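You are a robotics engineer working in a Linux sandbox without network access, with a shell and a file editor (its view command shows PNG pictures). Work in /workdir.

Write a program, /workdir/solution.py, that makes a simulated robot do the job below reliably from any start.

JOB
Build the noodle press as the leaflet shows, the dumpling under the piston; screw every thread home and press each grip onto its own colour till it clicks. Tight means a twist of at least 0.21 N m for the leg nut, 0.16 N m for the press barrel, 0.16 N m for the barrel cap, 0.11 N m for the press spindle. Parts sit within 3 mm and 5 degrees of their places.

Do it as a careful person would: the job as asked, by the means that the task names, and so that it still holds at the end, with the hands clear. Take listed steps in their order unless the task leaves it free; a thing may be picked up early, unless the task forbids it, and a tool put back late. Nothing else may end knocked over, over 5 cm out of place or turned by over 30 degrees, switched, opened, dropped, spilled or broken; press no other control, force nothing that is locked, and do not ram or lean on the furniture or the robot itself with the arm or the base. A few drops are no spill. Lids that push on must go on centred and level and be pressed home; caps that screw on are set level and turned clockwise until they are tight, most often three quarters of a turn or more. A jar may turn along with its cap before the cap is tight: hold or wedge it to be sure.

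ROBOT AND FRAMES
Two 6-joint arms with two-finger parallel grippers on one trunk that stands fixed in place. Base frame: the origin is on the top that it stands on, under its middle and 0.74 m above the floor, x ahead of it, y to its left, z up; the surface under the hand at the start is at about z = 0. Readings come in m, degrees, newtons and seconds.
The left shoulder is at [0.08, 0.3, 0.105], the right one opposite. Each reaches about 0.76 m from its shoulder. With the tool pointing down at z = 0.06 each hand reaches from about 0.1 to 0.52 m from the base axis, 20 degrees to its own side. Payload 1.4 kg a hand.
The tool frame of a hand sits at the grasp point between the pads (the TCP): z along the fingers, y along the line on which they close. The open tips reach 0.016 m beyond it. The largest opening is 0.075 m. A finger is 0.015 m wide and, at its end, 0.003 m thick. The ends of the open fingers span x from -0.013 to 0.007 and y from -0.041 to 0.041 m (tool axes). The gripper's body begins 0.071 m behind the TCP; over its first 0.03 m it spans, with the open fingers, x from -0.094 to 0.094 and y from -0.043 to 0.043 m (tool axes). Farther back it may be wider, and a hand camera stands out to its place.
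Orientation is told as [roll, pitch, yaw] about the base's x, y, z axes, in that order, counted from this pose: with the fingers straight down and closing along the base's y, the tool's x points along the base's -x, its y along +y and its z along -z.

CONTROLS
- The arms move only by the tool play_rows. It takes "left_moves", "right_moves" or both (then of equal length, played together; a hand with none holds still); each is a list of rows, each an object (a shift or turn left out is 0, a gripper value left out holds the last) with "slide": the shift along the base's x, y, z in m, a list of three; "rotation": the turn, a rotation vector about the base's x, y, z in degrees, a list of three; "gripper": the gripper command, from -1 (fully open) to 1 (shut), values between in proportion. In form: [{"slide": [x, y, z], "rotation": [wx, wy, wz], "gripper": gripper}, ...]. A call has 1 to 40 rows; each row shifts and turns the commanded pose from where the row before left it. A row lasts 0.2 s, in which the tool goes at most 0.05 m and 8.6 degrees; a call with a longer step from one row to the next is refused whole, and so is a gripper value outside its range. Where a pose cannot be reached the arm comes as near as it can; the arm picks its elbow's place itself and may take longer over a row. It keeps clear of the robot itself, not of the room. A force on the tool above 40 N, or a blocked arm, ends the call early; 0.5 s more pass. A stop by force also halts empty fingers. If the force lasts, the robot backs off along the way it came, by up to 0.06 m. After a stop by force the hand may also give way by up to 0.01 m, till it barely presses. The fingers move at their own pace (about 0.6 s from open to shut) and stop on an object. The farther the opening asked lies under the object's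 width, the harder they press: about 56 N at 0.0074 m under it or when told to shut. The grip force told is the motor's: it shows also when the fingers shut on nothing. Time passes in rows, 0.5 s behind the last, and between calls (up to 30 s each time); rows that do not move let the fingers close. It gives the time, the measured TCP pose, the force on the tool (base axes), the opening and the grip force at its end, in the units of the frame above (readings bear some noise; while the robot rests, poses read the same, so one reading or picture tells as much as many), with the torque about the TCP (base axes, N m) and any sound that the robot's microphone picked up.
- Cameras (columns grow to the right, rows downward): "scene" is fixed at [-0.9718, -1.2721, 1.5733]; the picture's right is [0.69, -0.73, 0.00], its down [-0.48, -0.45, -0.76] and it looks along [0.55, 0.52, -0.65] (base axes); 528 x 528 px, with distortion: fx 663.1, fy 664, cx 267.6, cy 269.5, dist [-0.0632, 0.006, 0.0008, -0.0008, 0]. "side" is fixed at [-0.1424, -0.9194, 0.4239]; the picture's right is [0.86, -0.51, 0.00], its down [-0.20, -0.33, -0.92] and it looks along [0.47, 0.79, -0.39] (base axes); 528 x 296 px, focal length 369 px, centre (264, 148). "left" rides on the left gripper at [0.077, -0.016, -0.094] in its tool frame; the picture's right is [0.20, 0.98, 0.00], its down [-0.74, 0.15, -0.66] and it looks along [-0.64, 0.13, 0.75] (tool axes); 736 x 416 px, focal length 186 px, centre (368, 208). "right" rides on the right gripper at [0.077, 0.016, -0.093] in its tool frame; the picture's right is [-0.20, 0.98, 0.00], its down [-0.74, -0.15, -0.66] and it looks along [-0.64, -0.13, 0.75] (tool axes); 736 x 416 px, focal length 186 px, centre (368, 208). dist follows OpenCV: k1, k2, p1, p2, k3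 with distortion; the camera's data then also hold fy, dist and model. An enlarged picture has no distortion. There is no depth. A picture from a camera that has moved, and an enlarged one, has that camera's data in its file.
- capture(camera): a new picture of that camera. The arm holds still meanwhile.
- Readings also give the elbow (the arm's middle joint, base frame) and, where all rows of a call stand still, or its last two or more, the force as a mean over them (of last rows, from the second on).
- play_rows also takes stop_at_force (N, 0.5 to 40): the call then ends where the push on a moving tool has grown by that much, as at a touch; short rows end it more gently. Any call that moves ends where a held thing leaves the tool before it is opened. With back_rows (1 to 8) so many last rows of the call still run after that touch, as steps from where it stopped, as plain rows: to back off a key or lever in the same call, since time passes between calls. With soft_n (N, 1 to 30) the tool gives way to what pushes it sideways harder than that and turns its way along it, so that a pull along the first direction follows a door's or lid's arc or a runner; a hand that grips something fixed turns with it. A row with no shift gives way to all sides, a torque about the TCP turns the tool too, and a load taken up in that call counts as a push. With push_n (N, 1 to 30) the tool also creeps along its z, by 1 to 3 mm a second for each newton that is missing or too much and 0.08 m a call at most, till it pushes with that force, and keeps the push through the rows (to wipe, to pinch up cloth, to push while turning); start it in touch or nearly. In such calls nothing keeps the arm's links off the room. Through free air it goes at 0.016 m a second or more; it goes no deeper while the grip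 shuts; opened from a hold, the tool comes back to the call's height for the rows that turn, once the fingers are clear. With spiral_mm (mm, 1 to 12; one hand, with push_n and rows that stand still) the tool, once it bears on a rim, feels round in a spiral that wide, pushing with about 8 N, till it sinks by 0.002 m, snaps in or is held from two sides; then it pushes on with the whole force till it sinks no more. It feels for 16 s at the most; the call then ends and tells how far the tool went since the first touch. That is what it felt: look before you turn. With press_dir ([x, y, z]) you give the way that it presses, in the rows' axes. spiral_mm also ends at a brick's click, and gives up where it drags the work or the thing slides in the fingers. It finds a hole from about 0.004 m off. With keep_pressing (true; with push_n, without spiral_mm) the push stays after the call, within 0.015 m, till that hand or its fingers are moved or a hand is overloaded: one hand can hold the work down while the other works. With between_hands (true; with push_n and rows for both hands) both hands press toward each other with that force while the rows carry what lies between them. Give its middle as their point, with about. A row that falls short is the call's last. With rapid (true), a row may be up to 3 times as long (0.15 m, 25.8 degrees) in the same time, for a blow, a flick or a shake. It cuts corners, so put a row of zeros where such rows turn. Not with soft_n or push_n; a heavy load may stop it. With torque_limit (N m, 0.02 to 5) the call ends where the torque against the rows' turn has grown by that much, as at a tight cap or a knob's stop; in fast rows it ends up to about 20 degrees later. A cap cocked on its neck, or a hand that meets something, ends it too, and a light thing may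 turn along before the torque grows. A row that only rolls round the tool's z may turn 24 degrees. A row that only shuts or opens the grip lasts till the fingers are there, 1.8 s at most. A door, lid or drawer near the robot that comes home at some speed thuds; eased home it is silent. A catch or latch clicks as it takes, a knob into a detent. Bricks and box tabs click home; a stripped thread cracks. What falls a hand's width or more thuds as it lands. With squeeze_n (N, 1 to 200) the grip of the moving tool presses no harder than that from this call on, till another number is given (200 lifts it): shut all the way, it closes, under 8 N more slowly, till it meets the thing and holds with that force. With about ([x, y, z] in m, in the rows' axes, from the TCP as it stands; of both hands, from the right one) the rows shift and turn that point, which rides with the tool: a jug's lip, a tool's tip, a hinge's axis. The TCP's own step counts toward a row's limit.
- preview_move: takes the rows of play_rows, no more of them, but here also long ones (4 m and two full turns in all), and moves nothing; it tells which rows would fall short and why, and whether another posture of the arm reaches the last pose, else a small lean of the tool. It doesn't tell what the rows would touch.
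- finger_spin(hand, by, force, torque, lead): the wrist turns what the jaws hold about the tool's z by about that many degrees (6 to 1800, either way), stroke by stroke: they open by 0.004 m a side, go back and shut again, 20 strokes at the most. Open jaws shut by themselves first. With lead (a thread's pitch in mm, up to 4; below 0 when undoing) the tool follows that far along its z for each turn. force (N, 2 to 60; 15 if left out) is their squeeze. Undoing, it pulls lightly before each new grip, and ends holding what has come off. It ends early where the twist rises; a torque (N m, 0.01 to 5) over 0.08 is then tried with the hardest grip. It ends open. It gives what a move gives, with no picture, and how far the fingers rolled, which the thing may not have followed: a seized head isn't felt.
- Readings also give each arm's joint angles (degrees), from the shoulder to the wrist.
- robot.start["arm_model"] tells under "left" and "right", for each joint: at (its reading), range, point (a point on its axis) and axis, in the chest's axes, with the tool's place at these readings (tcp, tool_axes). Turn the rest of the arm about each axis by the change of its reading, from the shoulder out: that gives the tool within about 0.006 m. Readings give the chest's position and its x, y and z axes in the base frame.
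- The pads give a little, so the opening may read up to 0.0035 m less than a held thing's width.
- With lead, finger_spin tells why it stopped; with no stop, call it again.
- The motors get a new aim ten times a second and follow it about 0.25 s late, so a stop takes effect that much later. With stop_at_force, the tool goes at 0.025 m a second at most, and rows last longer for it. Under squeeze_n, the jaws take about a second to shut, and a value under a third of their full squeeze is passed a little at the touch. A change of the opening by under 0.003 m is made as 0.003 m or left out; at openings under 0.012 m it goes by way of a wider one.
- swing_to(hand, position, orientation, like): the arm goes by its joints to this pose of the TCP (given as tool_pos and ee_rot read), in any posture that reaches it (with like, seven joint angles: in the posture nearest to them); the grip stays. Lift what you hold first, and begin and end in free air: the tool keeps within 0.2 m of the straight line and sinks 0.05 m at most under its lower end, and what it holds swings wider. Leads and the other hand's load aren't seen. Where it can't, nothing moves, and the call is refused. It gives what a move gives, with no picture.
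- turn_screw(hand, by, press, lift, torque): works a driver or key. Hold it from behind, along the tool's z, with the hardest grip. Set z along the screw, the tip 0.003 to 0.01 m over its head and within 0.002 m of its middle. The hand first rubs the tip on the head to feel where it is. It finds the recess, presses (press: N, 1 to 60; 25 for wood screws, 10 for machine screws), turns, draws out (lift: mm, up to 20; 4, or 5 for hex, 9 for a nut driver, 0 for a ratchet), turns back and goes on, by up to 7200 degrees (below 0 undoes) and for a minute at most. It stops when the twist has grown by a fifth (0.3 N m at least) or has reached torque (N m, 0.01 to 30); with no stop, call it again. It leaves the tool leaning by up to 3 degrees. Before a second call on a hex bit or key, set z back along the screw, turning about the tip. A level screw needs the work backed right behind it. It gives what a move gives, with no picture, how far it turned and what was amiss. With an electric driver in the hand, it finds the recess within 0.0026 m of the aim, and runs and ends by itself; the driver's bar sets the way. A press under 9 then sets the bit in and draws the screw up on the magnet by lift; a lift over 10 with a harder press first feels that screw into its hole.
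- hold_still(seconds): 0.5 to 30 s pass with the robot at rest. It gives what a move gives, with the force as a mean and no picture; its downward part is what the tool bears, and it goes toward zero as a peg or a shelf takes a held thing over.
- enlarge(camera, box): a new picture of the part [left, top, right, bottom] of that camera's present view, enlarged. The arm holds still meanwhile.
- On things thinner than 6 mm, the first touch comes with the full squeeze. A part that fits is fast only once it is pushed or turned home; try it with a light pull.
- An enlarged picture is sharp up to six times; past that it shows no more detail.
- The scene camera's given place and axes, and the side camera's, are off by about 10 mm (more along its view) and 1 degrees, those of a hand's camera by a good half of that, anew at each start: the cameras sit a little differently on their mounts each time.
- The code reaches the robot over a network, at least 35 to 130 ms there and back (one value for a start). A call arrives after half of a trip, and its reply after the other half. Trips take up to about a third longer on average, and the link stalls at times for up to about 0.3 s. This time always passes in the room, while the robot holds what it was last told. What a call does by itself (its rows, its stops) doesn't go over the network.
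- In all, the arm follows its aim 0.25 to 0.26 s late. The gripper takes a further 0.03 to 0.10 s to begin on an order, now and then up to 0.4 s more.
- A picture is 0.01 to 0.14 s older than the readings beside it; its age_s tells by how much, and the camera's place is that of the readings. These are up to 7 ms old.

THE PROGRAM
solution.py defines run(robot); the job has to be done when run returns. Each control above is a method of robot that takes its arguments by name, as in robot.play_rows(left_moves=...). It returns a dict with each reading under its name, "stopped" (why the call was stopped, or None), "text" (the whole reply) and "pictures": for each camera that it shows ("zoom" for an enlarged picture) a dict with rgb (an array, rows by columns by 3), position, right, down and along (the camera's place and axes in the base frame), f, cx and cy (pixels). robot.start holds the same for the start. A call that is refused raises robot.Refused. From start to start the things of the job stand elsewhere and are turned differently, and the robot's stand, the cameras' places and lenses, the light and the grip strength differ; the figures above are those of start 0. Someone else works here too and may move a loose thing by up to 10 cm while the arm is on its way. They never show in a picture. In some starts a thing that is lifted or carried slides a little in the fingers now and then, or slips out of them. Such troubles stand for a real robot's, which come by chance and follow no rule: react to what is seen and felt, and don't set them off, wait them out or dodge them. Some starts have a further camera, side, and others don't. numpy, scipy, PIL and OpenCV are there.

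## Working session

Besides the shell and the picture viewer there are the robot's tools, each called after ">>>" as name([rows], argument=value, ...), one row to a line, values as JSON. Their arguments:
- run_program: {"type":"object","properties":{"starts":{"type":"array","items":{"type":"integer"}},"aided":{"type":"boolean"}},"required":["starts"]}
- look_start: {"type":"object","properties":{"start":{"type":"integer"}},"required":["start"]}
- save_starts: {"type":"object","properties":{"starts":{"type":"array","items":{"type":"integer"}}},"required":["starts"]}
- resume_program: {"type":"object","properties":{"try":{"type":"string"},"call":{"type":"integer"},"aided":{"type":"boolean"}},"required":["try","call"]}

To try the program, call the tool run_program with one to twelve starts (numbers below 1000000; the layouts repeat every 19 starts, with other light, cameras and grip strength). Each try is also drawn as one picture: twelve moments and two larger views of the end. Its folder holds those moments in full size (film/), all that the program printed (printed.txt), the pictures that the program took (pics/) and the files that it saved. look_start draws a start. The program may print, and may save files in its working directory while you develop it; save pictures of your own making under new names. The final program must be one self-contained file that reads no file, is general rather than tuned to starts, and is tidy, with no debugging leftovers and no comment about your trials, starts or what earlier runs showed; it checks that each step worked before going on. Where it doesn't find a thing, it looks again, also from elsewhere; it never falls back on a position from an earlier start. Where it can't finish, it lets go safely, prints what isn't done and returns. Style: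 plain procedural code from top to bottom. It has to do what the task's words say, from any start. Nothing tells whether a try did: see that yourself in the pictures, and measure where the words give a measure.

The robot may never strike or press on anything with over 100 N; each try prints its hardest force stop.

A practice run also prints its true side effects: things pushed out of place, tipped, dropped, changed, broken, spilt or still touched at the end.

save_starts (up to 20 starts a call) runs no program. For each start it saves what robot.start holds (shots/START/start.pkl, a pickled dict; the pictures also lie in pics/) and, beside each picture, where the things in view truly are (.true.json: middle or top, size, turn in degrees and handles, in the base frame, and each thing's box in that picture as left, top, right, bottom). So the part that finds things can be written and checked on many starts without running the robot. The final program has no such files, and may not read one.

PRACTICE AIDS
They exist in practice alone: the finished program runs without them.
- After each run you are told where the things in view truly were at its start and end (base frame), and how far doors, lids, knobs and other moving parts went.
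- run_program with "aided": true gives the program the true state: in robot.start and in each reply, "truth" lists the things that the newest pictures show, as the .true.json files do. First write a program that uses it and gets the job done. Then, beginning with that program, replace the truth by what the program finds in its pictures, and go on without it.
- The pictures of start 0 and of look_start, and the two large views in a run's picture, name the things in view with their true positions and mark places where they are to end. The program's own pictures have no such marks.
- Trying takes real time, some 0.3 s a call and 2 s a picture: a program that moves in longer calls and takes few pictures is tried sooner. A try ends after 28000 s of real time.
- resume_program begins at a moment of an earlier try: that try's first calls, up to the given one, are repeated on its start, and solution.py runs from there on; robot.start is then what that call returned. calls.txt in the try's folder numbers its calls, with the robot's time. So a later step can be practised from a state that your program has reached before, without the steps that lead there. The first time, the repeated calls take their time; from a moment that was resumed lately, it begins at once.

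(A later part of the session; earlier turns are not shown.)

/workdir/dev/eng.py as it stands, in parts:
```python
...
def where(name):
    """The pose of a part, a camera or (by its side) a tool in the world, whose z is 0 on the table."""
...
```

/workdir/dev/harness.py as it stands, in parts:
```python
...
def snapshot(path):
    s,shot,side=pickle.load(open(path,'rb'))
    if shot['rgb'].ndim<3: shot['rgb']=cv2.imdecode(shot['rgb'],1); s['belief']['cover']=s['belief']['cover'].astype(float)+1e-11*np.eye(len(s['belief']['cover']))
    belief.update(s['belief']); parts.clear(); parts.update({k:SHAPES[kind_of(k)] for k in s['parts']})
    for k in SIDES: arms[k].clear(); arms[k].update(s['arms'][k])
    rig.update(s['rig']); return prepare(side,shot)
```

```bash
cd /workdir && cat src/p3_belief.py src/p4_sight.py
```

```text
# ---------------------------------------------------------------- what is believed

SLOTS = 36
DRIFT = np.array([0.45 * MM] * 3 + [0.1 * DEG] * 3)
FIXED = np.full(6, 1e-6)
belief = {"value": {}, "parent": {}, "slot": {}, "cover": np.zeros((6 * SLOTS, 6 * SLOTS))}
parts = {}
arms = {side: {} for side in SIDES}


def spread(sideways, upward, tilt, yaw):
    """Standard deviations of a pose along and about its own axes, given in mm and degrees."""
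    return np.array([sideways * MM, sideways * MM, upward * MM, tilt * DEG, tilt * DEG, yaw * DEG])


def slot(name):
    first = 6 * belief["slot"].setdefault(name, len(belief["slot"]))
    return slice(first, first + 6)


def believe(name, value, deviations, parent=None):
    """Sets a pose, or six numbers, afresh."""
    belief["value"][name], belief["parent"][name] = value, parent
    cover, own = belief["cover"], slot(name)
    cover[own, :] = cover[:, own] = 0
    cover[own, own] = np.diag(np.square(deviations))


def doubt(name, deviations, at=np.eye(4)):
    """Allows for a part having moved by about so much along and about the axes of a frame that is given in its own."""
    belief["cover"][slot(name), slot(name)] += adjoint(at) @ np.diag(np.square(deviations)) @ adjoint(at).T


def loosen(name, deviations):
    """The same along the axes of what holds the part: in a hand it swings about the pads, on the table about its middle."""
    holder, frame = belief["parent"][name], inverse(belief["value"][name])
    doubt(name, deviations, frame @ pose(PAD) if holder in SIDES else pose(parts[name]["middle"] * (holder is None), frame[:3, :3]))


def turn_round(name):
    """Swaps the two ends of a part, or of the spindle's bar."""
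    span = 70.4 * MM if kind_of(name) == "leg" else 2 * parts[name]["middle"][2]
    flip = spin(2, np.pi) if name == "spindle" else raised(span) @ DOWNWARD
    change = np.eye(6 * SLOTS)
    change[slot(name), slot(name)] = adjoint(inverse(flip))
    belief["value"][name], belief["cover"] = belief["value"][name] @ flip, change @ belief["cover"] @ change.T


def doubt_arm(side):
    """Forgets an arm's calibration, but for its joints' offsets as a first guess."""
    unknown = {
        "root": (pose(ROOT[side]), spread(8, 6, 0.6, 1)),
        "offsets": (belief["value"].get(side + " offsets", np.zeros(6)) * [0, 0, 0, 1, 1, 0], np.array([1, 1, 1.5, 3, 3, 3]) * DEG),
        "sag": (np.array([0, 0.05, 0.05, 0.4, 0.4, 0]) * DEG, np.array([0, 0.06, 0.08, 0.3, 0.3, 0.3]) * DEG),
        "play": (np.zeros(6), np.array([0.05, 0.1, 0.1, 0.1, 0.1, 0.1]) * DEG),
        "drift": (np.eye(4), DRIFT),
        "camera": (camera_mount(side), spread(4, 4, 0.5, 0.5)),
    }
    for key, (value, deviations) in unknown.items():
        believe(f"{side} {key}", value, deviations, side if key == "camera" else None)


def note_joints(side, joints):
    """The part of the arm's error that no model explains is renewed as the arm moves."""
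    arm, own = arms[side], slot(side + " drift")
    step = joints - arm.get("joints", joints)
    kept = np.exp(-length(step) / 0.7)
    belief["value"][side + " drift"] = nudge(kept * twist_of(belief["value"][side + " drift"]))
    belief["cover"][own, :] *= kept
    belief["cover"][:, own] *= kept
    doubt(side + " drift", DRIFT * np.sqrt(1 - kept**2))
    arm["joints"], arm["slack"] = joints, np.clip(arm.get("slack", 0) + step / (0.15 * DEG), -1, 1)


def error_terms(side, joints):
    torques = gravity_torques(joints)
    loaded = np.where([0, 1, 1, 1, 1, 0], np.tanh(torques / 0.05), arms[side]["slack"])
    return {"offsets": np.ones(6), "sag": torques, "play": loaded}


def joint_errors(side, joints):
    return sum(belief["value"][f"{side} {key}"] * term for key, term in error_terms(side, joints).items())


def true_chain(side, joints):
    """Where the links and the tool truly are when the joints read so."""
    frames = belief["value"][side + " root"] @ chain(joints + joint_errors(side, joints))
    frames[..., 6, :, :] = frames[..., 6, :, :] @ belief["value"][side + " drift"]
    return frames


def joints_for(side, tool, roughly=False):
    """The joint readings at which the tool is truly at these poses."""
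    value = belief["value"]
    joints = solve_chain(inverse(value[side + " root"]) @ tool @ inverse(value[side + " drift"]))
    errors = value[side + " offsets"] if roughly else joint_errors(side, joints - value[side + " offsets"])
    return np.where(joints[..., :1] * np.sign(ROOT[side][1]) < 140 * DEG, joints - errors, np.nan)


def where(name):
    """The pose of a part, a camera or (by its side) a tool in the world, whose z is 0 on the table."""
    if name is None:
        return np.eye(4)
    if name in SIDES:
        return true_chain(name, arms[name]["joints"])[6]
    return where(belief["parent"][name]) @ belief["value"][name]


def sensitivity(name):
    """How that pose moves in the world with each number of the belief."""
    result = np.zeros((6, 6 * SLOTS))
    if name in SIDES:
        joints = arms[name]["joints"]
        frames = true_chain(name, joints)
        axes = np.array([adjoint(frame)[:, 3 + axis] for frame, axis in zip(frames, JOINT_AXIS)]).T
        for key, term in error_terms(name, joints).items():
            result[:, slot(f"{name} {key}")] = axes * term
        result[:, slot(name + " root")] = adjoint(belief["value"][name + " root"])
        result[:, slot(name + " drift")] = adjoint(frames[6])
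    elif name is not None:
        result = sensitivity(belief["parent"][name])
        result[:, slot(name)] = adjoint(where(name))
    return result


def relative_sensitivity(name, reference):
    return adjoint(inverse(where(name))) @ (sensitivity(name) - sensitivity(reference))


def deviations_of(name, reference=None):
    rows = relative_sensitivity(name, reference)
    return np.sqrt(np.abs(np.diag(rows @ belief["cover"] @ rows.T)))


def absorb(rows, root, found, left_over):
    """Takes in that a pose, whose spread was root @ root.T, is at root @ found with a spread left over."""
    gain = np.linalg.solve(root, rows @ belief["cover"]).T
    belief["cover"] -= gain @ (np.eye(len(found)) - left_over) @ gain.T
    change = gain @ found
    for name, value in belief["value"].items():
        belief["value"][name] = value + change[slot(name)] if value.ndim == 1 else value @ nudge(change[slot(name)])


def constrain(name, reference, wanted, deviations, at=np.eye(4)):
    """Takes in that a part has this pose in the reference's frame, give or take deviations at a frame of the part."""
    rows = adjoint(inverse(at)) @ relative_sensitivity(name, reference)
    root = np.linalg.cholesky(rows @ belief["cover"] @ rows.T + np.diag(np.square(deviations)))
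    miss = twist_of(inverse(where(name) @ at) @ where(reference) @ wanted @ at)
    absorb(rows, root, np.linalg.solve(root, miss), np.zeros((6, 6)))


def attach(name, parent):
    """From now on the part moves with this parent."""
    change = np.eye(6 * SLOTS)
    change[slot(name)] = relative_sensitivity(name, parent)
    belief["value"][name], belief["parent"][name] = inverse(where(parent)) @ where(name), parent
    belief["cover"] = change @ belief["cover"] @ change.T


def kind_of(name):
    return name.rstrip(" 123")


def add_part(name, frame, deviations, parent=None):
    parts[name] = SHAPES[kind_of(name)]
    believe(name, frame, deviations, parent)


def middle_of(name):
    return apply(where(name), parts[name]["middle"])


def arm_balls(side, joints, gap, links=(0, 1, 2, 3)):
    frames = true_chain(side, joints)
    balls = [moved_balls(frames[..., 6, :, :], hand_balls(gap))]
    return np.concatenate(balls + [moved_balls(frames[..., link, :, :], ARM_BALLS[link]) for link in links], axis=-2)


# ---------------------------------------------------------------- fitting parts to pictures

EDGE_WAYS = 8


def hues(rgb):
    """For each pixel: how much redder than green, greener than blue and how bright it is."""
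    red, green, blue = np.moveaxis(np.log(cv2.GaussianBlur(rgb, (0, 0), 0.8).astype(np.float32) + 6), -1, 0)
    return np.dstack([red - green, green - blue, (red + green + blue) / 3])


def colour_masks(rgb, table):
    warm, yellow, bright = np.moveaxis(hues(rgb) - table, -1, 0)
    red, green = (warm > 0.35) & (yellow < 0.08), warm < -0.3
    brown = (warm > 0.3) & (yellow < 1.3 * warm) & ~red
    brass = (yellow > 0.4) & ~brown & ~green
    strong = red | green | brown | brass
    dark = (bright < -0.7) & (yellow < 0) & ~strong
    return {"red": red, "green": green, "brown": brown, "brass": brass, "dark": dark, "warm": red | brown | brass,
            "pale": ((yellow < -0.08) | dark | (bright > 0.3)) & ~strong, "shiny": red | brown | brass | (bright < -1.2),
            "white": yellow < 0.035}


def edge_maps(edges, angle):
    """For each direction, the distance from every pixel to an edge that runs so."""
    running_so = [edges & (np.cos(2 * (angle - way)) > 0.7) for way in np.arange(EDGE_WAYS) * np.pi / EDGE_WAYS]
    return np.minimum([cv2.distanceTransform((~one).astype(np.uint8), cv2.DIST_L2, 3) for one in running_so], 99)


def prepare(side, shot):
    """A picture with its colours and edges."""
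    image = cv2.GaussianBlur(np.log(shot["rgb"].astype(np.float32) + 25), (0, 0), 0.8)
    dx, dy = (cv2.Sobel(image, cv2.CV_32F, *order, scale=1 / 8) for order in ((1, 0), (0, 1)))
    xx, xy, yy = ((a * b).mean(axis=2) for a, b in ((dx, dx), (dx, dy), (dy, dy)))
    strength, angle = np.sqrt(xx + yy), 0.5 * np.arctan2(2 * xy, xx - yy)
    faint = max(0.012, 2.5 * np.median(strength))
    gradient = [(1000 * strength * f(angle)).astype(np.int16) for f in (np.cos, np.sin)]
    edges = cv2.Canny(*gradient, 1000 * faint, 1500 * faint, L2gradient=True) > 0
    return {"side": side, "rgb": shot["rgb"], "image": image, "faint": faint, "edges": edges, "angle": angle,
            "distances": edge_maps(edges, angle), "masks": colour_masks(shot["rgb"], arms[side]["table"]),
            "f": shot["f"], "centre": np.array([shot["cx"], shot["cy"]]) - 0.5, "size": np.array(image.shape[1::-1])}


def pixels_of(picture, seen):
    """Where points given in the camera's frame show."""
    return picture["f"] * seen[..., :2] / np.maximum(seen[..., 2:], 1e-3) + picture["centre"]


def inside(picture, pixels, border=3):
    return ((pixels > border) & (pixels < picture["size"] - 1 - border)).all(axis=-1)


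def hidden_by_robot(side, eye, points):
    hidden = np.zeros(len(points), bool)
    for arm in SIDES:
        balls = arm_balls(arm, arms[arm]["joints"], arms[arm]["gap"])[2 * len(FINGER_BALLS):]
        hidden |= behind_balls(balls[length(balls[:, :3] - eye) > balls[:, 3] + 0.03], eye, points)
        for mirror in (1, -1):
            into = pose([0, -arms[arm]["gap"] / 2, 0]) @ np.diag([1, mirror, 1, 1]) @ inverse(where(arm))
            start = apply(into, eye)
            hidden |= behind_solid(FINGER, start, apply(into, points) - start, 0.995, 1.0 * MM)
    return hidden


def hidden_by_parts(eye, points, skip=()):
    hidden = np.zeros(len(points), bool)
    for name, model in parts.items():
        frame = where(name)
        ball = np.r_[apply(frame, model["middle"]), model["radius"]]
        behind = behind_balls(ball[None], eye, eye + 9 * (points - eye)) & ~hidden
        if name not in skip and behind.any():
            hidden[behind] = behind_part(model, apply(inverse(frame), eye), apply(inverse(frame), points[behind]))
    return hidden


def soft_edges(samples, pixels):
    """Of the dumpling's edges only its outline and its flat ends show."""
    sides = ConvexHull(pixels).equations
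    outermost = (pixels @ sides[:, :2].T + sides[:, 2]).max(axis=1) > -0.005 * np.ptp(pixels, axis=0).max()
    return outermost | (np.abs(samples[:, 2] - 18 * MM) > 17.9 * MM)


def squashed(name, samples):
    """The dumpling's edge samples as the fingers flatten it, if they hold it."""
    if belief["parent"][name] not in SIDES:
        return samples
    closing = belief["value"][name][1, :3]
    lost = 1 - min((arms[belief["parent"][name]]["gap"] + MM) / 0.042, 1)
    return samples - lost * np.outer((samples[:, :3] - parts[name]["middle"]) @ closing, np.r_[closing, 0, 0, 0])


def visible_edges(name, picture):
    frame, camera = where(name), where(picture["side"] + " camera")
    samples, numbers = outline(parts[name], apply(inverse(frame), camera[:3, 3]))
    points = apply(frame, samples[:, :3])
    pixels = pixels_of(picture, apply(inverse(camera), points))
    shown = inside(picture, pixels)
    if name == "dumpling" and shown.any():
        shown &= soft_edges(samples, pixels)
        samples = squashed(name, samples)
    if shown.any():
        shown[shown] = ~(hidden_by_robot(picture["side"], camera[:3, 3], apply(frame, samples[shown, :3]))
                         | hidden_by_parts(camera[:3, 3], points[shown]))
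    return samples[shown], np.unique(numbers[shown], return_inverse=True)[1]


def project_edges(picture, frame, samples):
    """The samples' pixels, normals, spacing, pixels a metre, and how they move along the normals with the pose."""
    seen, steps = apply(frame, samples[:, :3]), samples[:, 3:] @ frame[:3, :3].T
    slants, scale = seen[:, :2] / seen[:, 2:], picture["f"] / seen[:, 2]
    steps = (steps[:, :2] - slants * steps[:, 2:]) * scale[:, None]
    spacing = length(steps) + 1e-9
    normals = np.c_[-steps[:, 1], steps[:, 0]] / spacing[:, None]
    pushes = (np.c_[normals, -(normals * slants).sum(axis=1)] * scale[:, None]) @ frame[:3, :3]
    return pixels_of(picture, seen), normals, spacing, scale, np.c_[pushes, np.cross(samples[:, :3], pushes)]


def spots_of(picture, pixels):
    spots = np.clip(np.round(pixels).astype(int), 0, picture["size"] - 1)
    return spots[..., 1], spots[..., 0]


def colour_distances(picture, name):
    """How far each pixel lies off the part's colour; pale steel mirrors the room, so any colour may be its own."""
    colour = SHAPES[kind_of(name)]["colour"]
    if colour == "pale" and name != "dumpling":
        return np.zeros(picture["size"][::-1], np.float32)
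    mask = picture["masks"][{"green": "green", "dark": "pale", "brass": "shiny", "pale": "white"}.get(colour, "warm")]
    return np.clip(cv2.distanceTransform((~mask).astype(np.uint8), cv2.DIST_L2, 3) - 2, 0, 99)


def edge_distances(picture, pixels, normals, off_colour):
    ways = np.round(np.arctan2(normals[:, 1], normals[:, 0]) * EDGE_WAYS / np.pi).astype(int) % EDGE_WAYS
    spots = spots_of(picture, pixels)
    return np.where(inside(picture, pixels, 0), picture["distances"][(ways, *spots)] + off_colour[spots], 99)


def nearest_edges(picture, pixels, normals, width):
    """The offset along each normal to the likeliest edge, and that edge's strength."""
    offsets = np.arange(-int(2.5 * width) - 3, int(2.5 * width) + 4)
    profiles = 0
    for aside in (-1.2, 0, 1.2):
        spots = (pixels + aside * normals[:, ::-1] * [1, -1])[:, None] + offsets[:, None] * normals[:, None]
        profiles = profiles + cv2.remap(picture["image"], spots.astype(np.float32), None, cv2.INTER_LINEAR,
                                        borderMode=cv2.BORDER_REPLICATE) / 3
    slopes = np.sqrt((((profiles[:, 2:] - profiles[:, :-2]) / 2) ** 2).mean(axis=2))
    before, peak, after = slopes[:, :-2], slopes[:, 1:-1], slopes[:, 2:]
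    real = (peak >= before) & (peak > after) & (peak > 0.7 * picture["faint"])
    scores = real * np.minimum(peak, 0.08) ** 0.7 * np.exp(-0.5 * (offsets[2:-2] / width) ** 2)
    best = np.arange(len(pixels)), scores.argmax(axis=1)
    shift = 0.5 * (before - after)[best] / np.minimum((before - 2 * peak + after)[best], -1e-9)
    return offsets[2:-2][best[1]] + np.clip(shift, -0.5, 0.5), (peak * real)[best]


def search_edges(picture, frame, samples, root, off_colour):
    """The pose, as a multiple of its spread, that lays most samples on edges."""
    samples = samples[::1 + len(samples) // 160]
    _, normals, spacing, scale, moves = project_edges(picture, frame, samples)
    weights = np.minimum(spacing, 6) / np.minimum(spacing, 6).sum()
    finest = max(1.0, 0.15 * MM * scale.mean())
    best, width = np.zeros(6), 1.5 * np.eye(6)
    for _ in range(12):
        reach = np.sqrt(weights @ length(moves @ root @ width) ** 2)
        if reach < finest:
            break
        tries = best + np.vstack([np.zeros(6), chance.normal(size=(500, 6))]) @ width.T
        pixels = pixels_of(picture, apply(frame @ nudge(tries @ root.T), samples[:, :3]))
        near = max(finest, reach / 6)
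        scores = 1 / (1 + (edge_distances(picture, pixels, normals, off_colour) / near) ** 2) @ weights
        scores -= 0.5 * (off_colour[spots_of(picture, pixels)] > near) @ weights + 0.004 * length(tries) ** 2
        elite = tries[np.argsort(-scores)[:20]]
        best = elite[0]
        width = np.linalg.cholesky(0.7 * np.cov(elite.T) + 0.08 * width @ width.T)
    return best


def fit(name, picture):
    """Fits a part's edges to the picture within its present doubt; None where too little of it shows."""
    camera = picture["side"] + " camera"
    samples, numbers = visible_edges(name, picture)
    if len(samples) < 20:
        return None
    frame, rows = inverse(where(camera)) @ where(name), relative_sensitivity(name, camera)
    if np.minimum(project_edges(picture, frame, samples)[2], 6).sum() < 50:
        return None
    blur, grain = np.array((0.4, 0.45) if name == "dumpling" else (0.05, 0.17)) * MM
    blur += 0.1 * length(frame[:3, 3]) / picture["f"]
    floor = np.repeat([blur, blur / parts[name]["radius"]], 3)
    depth = np.r_[inverse(frame)[:3, 3] - parts[name]["middle"], 0, 0, 0] * 0.25 * MM / parts[name]["girth"]
    root = np.linalg.cholesky(rows @ belief["cover"] @ rows.T + np.diag(floor**2) + np.outer(depth, depth))
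    off_colour = colour_distances(picture, name)
    found = np.r_[search_edges(picture, frame, samples, root, off_colour), np.zeros(numbers.max() + 1)]
    for width in (3.0, 2.2, 1.7, 1.3, 1.3):
        pixels, normals, spacing, scale, moves = project_edges(picture, frame @ nudge(root @ found[:6]), samples)
        near = max(1.0, grain * scale.mean())
        offsets, strengths = nearest_edges(picture, pixels, normals, width * near)
        strengths *= off_colour[spots_of(picture, pixels + offsets[:, None] * normals)] < near
        biases = np.eye(numbers.max() + 1)[numbers] * (0.15 * MM * scale + 0.1)[:, None]
        misses = offsets - biases @ found[6:]
        shown = np.minimum(spacing, 6) * inside(picture, pixels)
        weights = shown / 6 * np.minimum(strengths / 0.05, 1) / (1 + (misses / (0.5 * width * near)) ** 2) ** 2
        design = np.c_[moves @ root, biases]
        weighted = design.T * weights / (0.6 * near) ** 2
        cover = np.linalg.inv(weighted @ design + np.eye(len(found)))
        found = cover @ weighted @ (misses + design @ found)
    match = shown @ ((strengths > picture["faint"]) & (np.abs(offsets) < 1.2 * near)) / (shown.sum() + 1e-9)
    return {"match": match, "surprise": length(found[:6]), "extent": shown.sum(), "change": root @ found[:6],
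            "update": (rows, root, found[:6], cover[:6, :6])}


def best_fit(name, picture, tries=3):
    return max(filter(None, (fit(name, picture) for _ in range(tries))), key=lambda result: result["match"], default=None)


def fit_loosely(name, picture, deviations, turns=(np.eye(4),) * 3):
    """A fit that allows for the part, or the whole press, having shifted; "start" tells the belief that it needs."""
    value, cover, results = belief["value"][name], belief["cover"], []
    for turned_so in turns:
        belief["value"][name], belief["cover"] = turned_so @ value, cover.copy()
        loosen(name, deviations)
        if name in rig["done"] and parts[name]["radius"] > 0.03:
            loosen("base", spread(2.5, 0, 0, 1))
        result = fit(name, picture)
        results += [result | {"start": (belief["value"][name], belief["cover"])}] if result else []
    belief["value"][name], belief["cover"] = value, cover
    return max(results, key=lambda result: result["match"], default=None)


def shifts_of(name):
    """How a part may have moved unseen on what holds it, each with the match under which that is suspected."""
    holder, angles = belief["parent"][name], np.linspace(-36, 36, 6) * DEG
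    shifts = [(0.6, spread(2, 2, 2, 2) if holder else spread(3, 0.3, 0.3, 1.5))]
    if holder in SIDES:
        slid = np.array([4 * MM, 0.5 * MM, 4 * MM, 1 * DEG, 6 * DEG, 1 * DEG])
        shifts.append((0.8, slid, pose(PAD) @ spin(1, angles) @ pose(-PAD)))
    if holder == "cap":
        shifts.append((0.5, spread(0.5, 0.5, 0.5, 6), spin(2, 1.3 * angles)))
    return shifts


def sunken(name, change):
    """Whether that change would put a part deeper into what it goes on than it can be."""
    seats = [height for part, holder, height in STEPS if part == name and holder == belief["parent"][name]]
    return any((belief["value"][name] @ nudge(change))[2, 3] < (height - 4) * MM for height in seats)


def track(name, picture):
    """Corrects the belief by one part in one picture and tells how well it matched; None if it doesn't show."""
    unsure = deviations_of(name, picture["side"] + " camera")[:3].max() > 2 * MM
    result = best_fit(name, picture, 4 if unsure else 1)
    if result is None:
        return None
    for suspect, *shift in shifts_of(name):
        if (result["match"] < suspect or result["surprise"] > 4.5) and result["extent"] > 150:
            loose = fit_loosely(name, picture, *shift)
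            needed = result["match"] + (0.12 if result["surprise"] < 4.5 else -0.03)
            if loose and loose["match"] > max(needed, 0.5) and loose["extent"] > 0.7 * result["extent"]:
                result, (belief["value"][name], belief["cover"]) = loose, loose["start"]
    if name == "base":
        rig["base astray"] = result["match"] < 0.2 and result["extent"] > 300
    if result["surprise"] > 5.5 and result["match"] > 0.7 and result["extent"] > 300 and not sunken(name, result["change"]):
        doubt(name, np.abs(result["change"]) / 2)
        result = best_fit(name, picture) or result
    if result["surprise"] > 5.5 or sunken(name, result["change"]):
        return min(result["match"], 0.29)
    if result["match"] > (0.4 if result["extent"] > 200 else 0.6):
        absorb(*result["update"])
    return result["match"]


def track_all(picture, first=()):
    """Tracks the named parts, then the others from the largest in the picture down."""
    eye = where(picture["side"] + " camera")[:3, 3]
    others = [name for name in parts if parts[name]["edges"] and name not in first]
    others.sort(key=lambda name: (name in ("leaflet", "rack"), length(middle_of(name) - eye) / parts[name]["radius"]))
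    return {name: track(name, picture) for name in [*first, *others]}
```

```bash
cd /workdir && head -c 3000 runs/090_start13/matches.txt; ls runs/090_start13/pics | head; cat dev/traced.py; cat dev/harness.py
```

```text
[60] base 0.87
[71] plate 0.90 base 0.91 die 0.75 piston 0.89 red grip 0.93 nut 2 0.95 leaflet 1.00
[75] plate 0.96 barrel 0.71 nut 1 0.93
[78] plate 0.93 base 0.85 barrel 0.57 die 0.85 piston 0.85 red grip 0.95 nut 2 0.95 leaflet 1.00
[82] plate 0.92 base 0.84 dish 0.80 barrel 0.87 die 0.79 nut 1 0.99 red grip 0.69
[87] piston 0.92 leaflet 1.00 rack 0.58
[91] rack 0.61 spindle 0.94 leg 3 0.88 leg 2 0.95 piston 0.94 nut 3 0.89 leaflet 1.00
000_left.json
000_left.png
000_right.json
000_right.png
000_scene.json
000_scene.png
000_side.json
000_side.png
006_left.json
006_left.png
from harness import *
import builtins
def near_truth(name):
    if name not in parts: return []
    return [(t[0][:2],t[1],t[2],t[3][0]) for t in truth_of(kind_of(name).split()[0] if 'grip' in name else kind_of(name)) if length(t[0]-middle_of(name))<.035][:1]
def wrap(fn,before=None,after=None):
    f=getattr(eng,fn)
    def g(*a,**k):
        x=before(*a,**k) if before else None
        r=f(*a,**k)
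        if after: after(r,x,*a,**k)
        return r
    setattr(eng,fn,g)
def now(): return '[%d t%.0f]'%(H['n'],H['last']['t'])
def F(side): r=H['last']; return 'F%s T%.2f g%.1f'%(np.round(r[side+'_wrist_force']).astype(int),r[side+'_ft_torque'][2],r[side+'_finger_gap']/MM)
def rel(name,holder,seat): return mmdeg(miss_of(name,where(holder)@seat)).round(1)[:5] if name in parts else None
wrap('take',lambda name,plan: print(now(),'take',name,plan['side'],'cost %.2f placing %.2f tilt %.0f'%(plan['cost'],plan['placing'],lean(plan['grasp']@DOWNWARD)/DEG),where(name)[:3,3].round(3)))
wrap('set_down',lambda side,name,frames: print(now(),'set down',name))
wrap('look_at_fit',lambda side,name,holder,seat: rel(name,holder,seat),lambda r,x,side,name,holder,seat: print('  ',now(),'fit',x,rel(name,holder,seat),F(side),near_truth(name)))
wrap('enter',None,lambda r,x,side,name,holder,seat: print('  ',now(),'entered' if r else 'NOT ENTERED',rel(name,holder,seat),F(side)))
wrap('wind',None,lambda r,x,side,name,angle,pace,*a,**o: print('  ',now(),'wind %.0f/%.0f tilt %.0f z%.1f'%(r[0]/DEG,angle/DEG,lean(where(side)@DOWNWARD)/DEG,where(name)[2,3]/MM),F(side),near_truth(name)))
wrap('height_in_thread',None,lambda r,x,side,name,holder,seat: print('  ',now(),'height %.1f'%(r/MM)))
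wrap('find',lambda name,*a: print(now(),'find',name),lambda r,x,name,*a: print(now(),'found',name,where(name)[:3,3].round(3),'lean %.0f'%(lean(where(name))/DEG),near_truth(name)))
def _done(r,x,name,holder,height):
    print(now(),'DONE' if r else 'FAILED',name,near_truth(name)); checkpoint(name)
wrap('install',None,_done)
def do(*names):
    for step in STEPS:
        if step[0] in names: assert eng.install(*step)
wrap('lower',None,lambda r,x,side,name,frame: print('  ',now(),'lowered',mmdeg(miss_of(name,frame)).round(1)[:5],F(side),near_truth(name)))
def _stock(r,x):
    compare(H['truth']) if H['truth'] else None; checkpoint('stock')
wrap('take_stock',None,_stock)
_fl=eng.fit_loosely
def _loose(name,picture,dev,*a):
    r=_fl(name,picture,dev,*a)
    if r and abs(dev[0]-.0025)<1e-6: print('  ',now(),'way round',name,'%.2f'%r['match'])
    return r
eng.fit_loosely=_loose
_tk=eng.track
def _track(name,picture):
    v=belief['value'][name]; r=_tk(name,picture)
    if belief['parent'][name] in SIDES:
        d=twist_of(inverse(v)@belief['value'][name])
        if length(d[3:5])>5*DEG or length(d[:3])>4*MM: print('  ',now(),'SLID',name,'%.2f'%r,mmdeg(d).round(1))
    return r
eng.track=_track
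def whole(robot):
    H['last']=robot.start; H['truth']=robot.start.get('truth',[]); H['show']=1
    eng.run(robot)

wrap('look_from_elsewhere',None,lambda r,x,side,name: print('  ',now(),'looked from elsewhere',name,'%.2f'%r,near_truth(name)))

_lr=eng.likely_rests
def _likely(name,picture,spots):
    g=_lr(name,picture,spots)
    st=state(); st['belief']=belief|{'cover':belief['cover'].astype(np.float32)}; st['comb']=(name,spots,H['truth'])
    pickle.dump((st,{'rgb':cv2.imencode('.jpg',picture['rgb'],[cv2.IMWRITE_JPEG_QUALITY,97])[1],'f':picture['f'],'cx':picture['centre'][0]+.5,'cy':picture['centre'][1]+.5},picture['side']),open('c%04d.pkl'%H['n'],'wb'))
    if g[0][0]>.45: print('  ',now(),'comb',['%.2f'%a for a,b in g],g[0][1][:3,3].round(3))
    return g
eng.likely_rests=_likely
def all_truth(name): return [(t[0][:2],t[2],t[3][0]) for t in truth_of(kind_of(name).split()[0] if 'grip' in name else kind_of(name))]
wrap('comb',lambda name,*a: print('  ',now(),'combing; truth',all_truth(name)))
def stress(names,seed=0,sigma=.05):
    rng=np.random.default_rng(seed); left=set(names); _hover=eng.hover
    def hover(side,name,goals,rise,sweep=0.):
        if name in left and rise!=.02:
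            left.discard(name); way=reachable_goals(side,name,goals,rise,sweep)[0]
            for _ in range(20):
                if travel(side,joints_for(side,pose([*rng.normal(size=2)*sigma,rise+rng.uniform(.0,.03)])@tool_for(name,goals[way]))): break
            print(now(),'DROP',name,'at',where(name)[:3,3].round(3),'base',where('base')[:2,3].round(3))
            lose(name); set_gap(side,arms[side]['gap']+.01); raise Trouble('dropped')
        return _hover(side,name,goals,rise,sweep)
    eng.hover=hover

def yaws(): return [t['yaw'] for w in ('press spindle','barrel cap','press barrel','press base') for t in H['truth'] if t['name']==w]
wrap('tighten',lambda side,name,*a: print('  ',now(),'tighten',name,yaws()),lambda r,x,side,name,*a: print('  ',now(),'tightened',r,'twist %.2f'%twist_on(side,name),F(side),yaws()))
wrap('plan_pinch',None,lambda r,x,name: print('  ',now(),'pinch',name,r[0],yaws(),near_truth(name)))
wrap('wind',None,lambda r,x,side,name,angle,*a,**o: print('  ',now(),'nip %.1f twist %.2f'%(r[0]/DEG,twist_on(side,name)),F(side),yaws()) if name=='spindle' and abs(angle)<4*DEG else 0)

def _print(*a,**k):
    e=sys.exc_info()[1]
    if e is not None and not isinstance(e,Trouble): traceback.print_exc(file=sys.stdout)
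    builtins.print(*a,**k)
eng.print=_print

def stress2(names,seed=0,low=.15):
    rng=np.random.default_rng(seed); left=set(names); _hover=eng.hover
    def hover(side,name,goals,rise,sweep=0.):
        if name in left and rise!=.02:
            left.discard(name); way=reachable_goals(side,name,goals,rise,sweep)[0]
            corners=next(ways_to(side,joints_for(side,raised(rise)@tool_for(name,goals[way]))))
            path=np.vstack([joint_line(a,b)[1:] for a,b in zip(corners,corners[1:])]); u=rng.uniform(low,1.05)
            path=path[:max(3,int(u*len(path)))]; rows=rows_through(tell_motors(side,path),.75)
            gap=arms[side]['gap']; rows[-1].update(grip_row(gap+.012)); rows+=[{'slide':[0,0,0]}]*2
            frame=where(name); attach(name,None)
            for k in range(0,len(rows),40): eng.order('play_rows',**{side+'_moves':rows[k:k+40]})
            believe(name,where(side)@inverse(true_chain(side,corners[0])[6])@frame,FIXED); start_afresh(side)
            print(now(),'DROP',name,'u %.2f at'%u,where(name)[:3,3].round(3),'base',where('base')[:2,3].round(3))
            lose(name); set_gap(side,0); raise Trouble('dropped')
        return _hover(side,name,goals,rise,sweep)
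    eng.hover=hover
def skip_screwing(*kinds):
    f=eng.screw_home
    eng.screw_home=lambda side,name,holder,seat: eng.withdraw(side) if kind_of(name) in kinds else f(side,name,holder,seat)
wrap('plan_rescue',None,lambda r,x,name: print(now(),'RESCUE',name,r['side'],'%.1f'%r['cost']) or r.update(placing=0))
def go_on():
    f=eng.install
    eng.install=lambda name,holder,h: f(name,holder,h) or kind_of(name) in ('nut','die','dumpling','piston','dish')
def traced_run(robot):
    import contextlib
    with open('trace.txt','w',buffering=1) as f, contextlib.redirect_stdout(f):
        guard(whole)(robot)
    L=open('trace.txt').read().split('\n')
    keep=[l[:130] for l in L if l and not l.startswith((' ','==','[')) and 'dropped' not in l or 'FAILED' in l]
    print('\n'.join(keep[-25:]))
def _hf(side):
    z=[where(side)[2,3]]; f=eng.slide_to
    def s(*a,**k):
        r=f(*a,**k); z.append(where(side)[2,3]); return r
    eng.slide_to=s
    try: r=_holds(side)
    finally: eng.slide_to=f
    print('  ',now(),'pull',r,(np.diff(z)/MM).round(1),F(side),truth_of('press base')); return r
_holds=eng.holds_fast if hasattr(eng,'holds_fast') else None; eng.holds_fast=_hf
import sys, time, pickle, traceback, os
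from dbg import *
import eng
H={'n':0,'log':[],'truth':{},'t0':time.time(),'verbose':False,'last':None}
_order=eng.order
def order(control,**kw):
    t=time.time()
    H['n']+=1
    try: r=_order(control,**kw)
    except Trouble as e: print('   [%d] TROUBLE in order: %s'%(H['n'],e)); raise
    H['wait']=H.get('wait',0)+time.time()-t
    if r.get('truth'): H['truth']=r['truth']
    d={k:v for k,v in r.items() if k not in('pictures',)}
    d['pictures']={c:{a:b for a,b in p.items() if a!='rgb'} for c,p in r.get('pictures',{}).items()}
    H['log'].append((H['n'],control,kw,d))
    if 'left_tool_pos' in r: H['last']=r
    extra=[l for l in r.get('text','').split('\n') if l and not l.startswith(('left_','right_','chest','t:','left joints','right joints','truth','stops so far','hardest press'))] if control not in('capture','enlarge','preview_move') else []
    if extra: print('   [%d] %s'%(H['n'],' | '.join(extra)[:200]))
    return r
eng.order=order
def state(): return dict(belief=belief,parts=list(parts),arms=arms,rig={k:v for k,v in rig.items() if k!='robot'},n=H['n'])
def checkpoint(label):
    pickle.dump(state(),open('ck_%d.pkl'%H['n'],'wb'))
    print('== [%d] %s  sim %.0f real %.0f (waiting %.0f)'%(H['n'],label,H['last']['t'] if H['last'] else 0,time.time()-H['t0'],H.get('wait',0)))
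def restore(run,n,robot=None):
    import glob
    s=pickle.load(open(glob.glob(f'/workdir/runs/{run}*/ck_{n}.pkl')[0],'rb'))
    belief.update(s['belief']); parts.clear(); parts.update({k:SHAPES[kind_of(k)] for k in s['parts']})
    for k in SIDES: arms[k].clear(); arms[k].update(s['arms'][k])
    rig.update(s['rig']); rig['robot']=robot; H['n']=s['n']
    rig.setdefault('last seen',{}); rig.setdefault('last rest',{}); rig.setdefault('base astray',False); rig.setdefault('unrest',0); rig.setdefault('done',[]); rig.setdefault('mat',np.zeros((0,3)))
    if robot is not None and 'told' not in arms['left']: note_reading(robot.start); [start_afresh(s) for s in SIDES]
    if robot is not None: note_reading(robot.start); H['last']=robot.start; H['truth']=robot.start.get('truth',[])
    if 'mount 1' not in parts:
        add_part("pole", pose(-ROOT["left"]), FIXED, "left root")
        for number, side in enumerate(SIDES, 1): add_part(f"mount {number}", raised(-ROOT[side][2]), FIXED, side + " root")
def dump(): pickle.dump(H['log'],open('log.pkl','wb'))
def gauge(tr):
    """world <- truth transform from matched parts"""
    A=[];B=[]
    for n in('base','dish','plate','barrel','cap','spindle','die','piston'):
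        if n in parts and n in tr: A.append(tr[n][:2,3]); B.append(where(n)[:2,3])
    A=np.array(A);B=np.array(B)
    k=length(A-B-(A-B)[0])<.04; A=A[k];B=B[k]
    a=A-A.mean(0);b=B-B.mean(0); ang=np.arctan2((a[:,0]*b[:,1]-a[:,1]*b[:,0]).sum(),(a*b).sum()+1e-9)
    return pose([*B.mean(0),0])@spin(2,ang)@pose([*-A.mean(0),0])
def compare(truth):
    tr=truth_poses(truth); G=gauge(tr); print('  gauge',mmdeg(twist_of(G))[[0,1,5]],end=' '); errs=[]
    for n,T in tr.items():
        c=[m for m in parts if kind_of(m)==kind_of(n)]; T=G@T
        if not c: continue
        ax=SHAPES[kind_of(n)]['middle']*[0,0,1]; mid=apply(T,ax); m=min(c,key=lambda m:length(apply(where(m),ax)-mid)); d=(apply(where(m),ax)-mid)/MM
        if length(d)>4: print('OFF',n,d.round(0),end='; ')
        else: errs.append(length(d))
    print('median %.1f'%np.median(errs),'missing:',[n for n in LOOSE_PARTS+('leaflet','spindle') if n not in parts])
def guard(work):
    def run(robot):
        try: work(robot)
        except Exception: traceback.print_exc(file=sys.stdout)
        finally: checkpoint('end'); dump()
    return run
def save(pic,name,**kw): cv2.imwrite(name+'.png',overlay(pic,**kw)[:,:,::-1])
PICS=[]
_track_all=eng.track_all
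def track_all(picture,first=()):
    r=_track_all(picture,first)
    if H.get('show'):
        open('matches.txt','a').write('[%d] '%H['n']+' '.join('%s %.2f'%(k,v) for k,v in r.items() if v is not None)+'\n')
        st=state(); st['belief']=belief|{'cover':belief['cover'].astype(np.float32)}
        pickle.dump((st,{'rgb':cv2.imencode('.jpg',picture['rgb'],[cv2.IMWRITE_JPEG_QUALITY,97])[1],'f':picture['f'],'cx':picture['centre'][0]+.5,'cy':picture['centre'][1]+.5},picture['side']),open('s%04d.pkl'%H['n'],'wb'))
    return r
eng.track_all=track_all
def tell(label,side,name=None,frame=None):
    r=H['last']
    print('[%d] t%.0f %s'%(H['n'],r['t'],label),'F',np.round(r.get(side+'_mean force',r[side+'_wrist_force']),1),'T',np.round(r[side+'_ft_torque'],2),'gap %.1f/%.0fN'%(r[side+'_finger_gap']/MM,r[side+'_finger_force']),'' if name is None else mmdeg(miss_of(name,frame)).round(1))
def truth_of(word):
    return [(t['centre'],t['yaw'],t['tilt'],t['foot_top_z']) for t in H['truth'] if word in t['name']]

def snapshot(path):
    s,shot,side=pickle.load(open(path,'rb'))
    if shot['rgb'].ndim<3: shot['rgb']=cv2.imdecode(shot['rgb'],1); s['belief']['cover']=s['belief']['cover'].astype(float)+1e-11*np.eye(len(s['belief']['cover']))
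    belief.update(s['belief']); parts.clear(); parts.update({k:SHAPES[kind_of(k)] for k in s['parts']})
    for k in SIDES: arms[k].clear(); arms[k].update(s['arms'][k])
    rig.update(s['rig']); return prepare(side,shot)
```

```bash
cd /workdir && cat > /tmp/a.py <<'E'
import sys; sys.path.insert(0,'/workdir/dev')
from harness import *
import glob
for f in sorted(glob.glob('/workdir/runs/090_start13/s*.pkl')):
    p=snapshot(f)
    print(f[-9:], p['side'], where('dumpling')[:3,3].round(3) if 'dumpling' in parts else None, list(parts))
E
python /tmp/a.py; cat runs/090_start13/calls.txt | sed -n 55,95p | cut -c1-120; cat dev/sh.py
```

```text
s0060.pkl left None ['pole', 'mount 1', 'mount 2', 'base', 'leaflet']
s0071.pkl left None ['pole', 'mount 1', 'mount 2', 'base', 'leaflet', 'red grip', 'plate', 'nut 1', 'barrel', 'nut 2', 'die', 'piston']
s0075.pkl left None ['pole', 'mount 1', 'mount 2', 'base', 'leaflet', 'red grip', 'plate', 'nut 1', 'barrel', 'nut 2', 'die', 'piston']
s0078.pkl left None ['pole', 'mount 1', 'mount 2', 'base', 'leaflet', 'red grip', 'plate', 'nut 1', 'barrel', 'nut 2', 'die', 'piston', 'dish']
s0082.pkl left None ['pole', 'mount 1', 'mount 2', 'base', 'leaflet', 'red grip', 'plate', 'nut 1', 'barrel', 'nut 2', 'die', 'piston', 'dish', 'rack']
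s0087.pkl right [ 0.008  0.351 -0.   ] ['pole', 'mount 1', 'mount 2', 'base', 'leaflet', 'red grip', 'plate', 'nut 1', 'barrel', 'nut 2', 'die', 'piston', 'dish', 'rack', 'dumpling']
s0091.pkl right [ 0.007  0.352 -0.   ] ['pole', 'mount 1', 'mount 2', 'base', 'leaflet', 'red grip', 'plate', 'nut 1', 'barrel', 'nut 2', 'die', 'piston', 'dish', 'rack', 'dumpling', 'cap', 'nut 3', 'green grip', 'spindle', 'leg 1', 'leg 2', 'leg 3']
55 71.0 s play_rows
56 71.0 s capture
57 71.2 s enlarge
58 75.4 s play_rows
59 79.0 s play_rows
60 79.1 s capture
61 79.6 s enlarge
62 80.0 s enlarge
63 80.3 s enlarge
64 80.6 s enlarge
65 80.9 s enlarge
66 81.4 s enlarge
67 81.7 s enlarge
68 82.1 s enlarge
69 82.6 s enlarge
70 84.7 s play_rows
71 84.8 s capture
72 85.6 s enlarge
73 86.0 s enlarge
74 88.4 s play_rows
75 88.5 s capture
76 89.0 s enlarge
77 91.5 s play_rows
78 91.7 s capture
79 92.2 s enlarge
80 92.7 s enlarge
81 95.6 s play_rows
82 95.7 s capture
83 96.2 s enlarge
84 96.5 s enlarge
85 100.5 s play_rows
86 103.4 s play_rows
87 103.5 s capture
88 103.9 s enlarge
89 104.2 s enlarge
90 104.6 s enlarge
91 105.0 s enlarge
92 106.5 s play_rows
93 109.3 s play_rows
94 109.4 s preview_move
# usage: sh.py run cols [numbers or a-b ...]  -> pics/a.png overlays drawn from snapshots
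from harness import *
import glob
run=sorted(glob.glob('/workdir/runs/%s*'%sys.argv[1]))[-1]; cols=int(sys.argv[2])
fs=sorted(glob.glob(run+'/s[0-9]*.pkl')); sel=[]
for a in sys.argv[3:]:
    lo,hi=(map(int,a.split('-')) if '-' in a else (int(a),int(a)))
    sel+=[f for f in fs if lo<=int(f[-8:-4])<=hi]
ims=[]
for f in sel[:24]:
    i=np.ascontiguousarray(overlay(snapshot(f))[:,:,::-1]); size={1:(736,416),2:(736,416),3:(480,271)}.get(cols,(400,226))
    i=cv2.resize(i,size,interpolation=cv2.INTER_AREA)
    cv2.putText(i,f[-8:-4],(5,20),0,.6,(255,255,255),2); ims.append(i)
h,w=ims[0].shape[:2]; rows=-(-len(ims)//cols)
W=np.zeros((rows*h,cols*w,3),np.uint8)
for k,i in enumerate(ims): W[k//cols*h:k//cols*h+h,k%cols*w:k%cols*w+w]=i
cv2.imwrite('/workdir/pics/a.png',W); print(run,len(ims),'of',len(sel),W.shape)
```

```bash
cd /workdir && python dev/sh.py 090_start13 2 71 82 87 91; ls runs/090_start13/pics | tail -12
```

```text
/workdir/runs/090_start13 4 of 4 (832, 1472, 3)
098_zoom.json
098_zoom.png
102_right.json
102_right.png
103_zoom.json
103_zoom.png
104_zoom.json
104_zoom.png
105_zoom.json
105_zoom.png
106_zoom.json
106_zoom.png
```

View /workdir/pics/a.png

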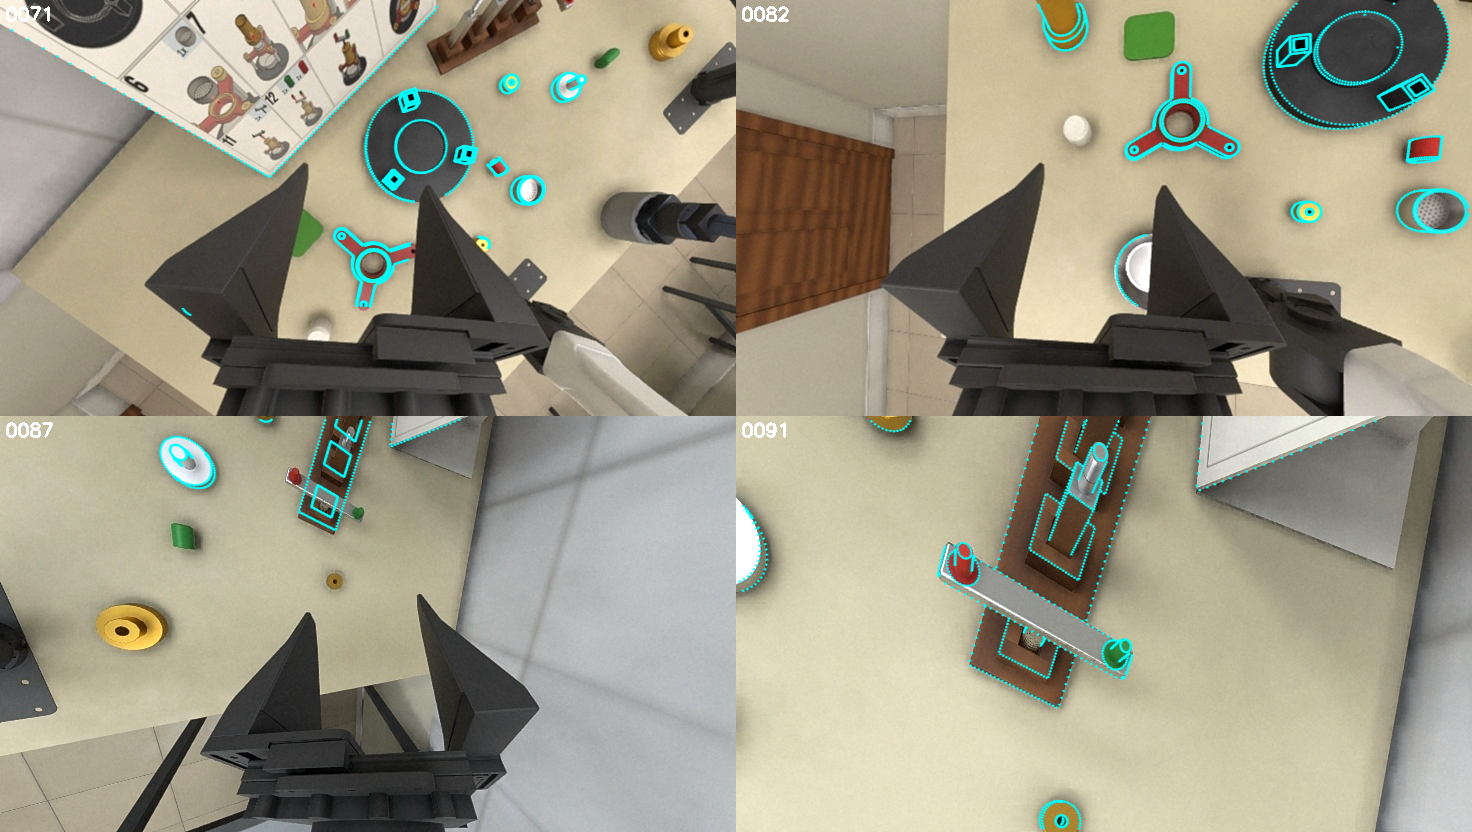

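```bash
cd /workdir && ls runs/090_start13/pics | grep png | tail -22 | tr '\n' ' '; cat dev/pic.py; python - <<'E'
import cv2,numpy as np
d='runs/090_start13/pics/'
import glob
fs=sorted(glob.glob(d+'*_zoom.png'))[-9:-4]
print(fs)
ims=[cv2.resize(cv2.imread(f),(490,277)) for f in fs]
ims+= [np.zeros_like(ims[0])]*(6-len(ims))
cv2.imwrite('pics/a.png',np.vstack([np.hstack(ims[:3]),np.hstack(ims[3:])]))
E
```

```text
076_zoom.png 077_zoom.png 078_zoom.png 079_zoom.png 080_zoom.png 081_zoom.png 084_left.png 085_zoom.png 086_zoom.png 088_left.png 089_zoom.png 092_left.png 093_zoom.png 094_zoom.png 096_left.png 097_zoom.png 098_zoom.png 102_right.png 103_zoom.png 104_zoom.png 105_zoom.png 106_zoom.png from harness import *
import glob
def run_dir(run): return sorted(glob.glob('/workdir/runs/%s*'%run))[-1]
_c={}
def shots(run):
    """call number -> (side, shot)"""
    if run not in _c:
        d=run_dir(run); log=pickle.load(open(d+'/log.pkl','rb'))
        fs=sorted(glob.glob(d+'/pics/*.png'),key=lambda f:int(os.path.basename(f).split('_')[0])); fs=[f for f in fs if not os.path.basename(f).startswith('000')]
        calls=[(n,kw,r) for n,c,kw,r in log if c in('capture','enlarge')]
        assert len(fs)==len(calls),(len(fs),len(calls))
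        _c[run]={n:(kw['camera'],list(r['pictures'].values())[0],f) for (n,kw,r),f in zip(calls,fs)}
    return _c[run]
def pic(run,n):
    side,meta,f=shots(run)[n]; return prepare(side,meta|{'rgb':cv2.imread(f)[:,:,::-1].copy()})
['runs/090_start13/pics/089_zoom.png', 'runs/090_start13/pics/093_zoom.png', 'runs/090_start13/pics/094_zoom.png', 'runs/090_start13/pics/097_zoom.png', 'runs/090_start13/pics/098_zoom.png']
```

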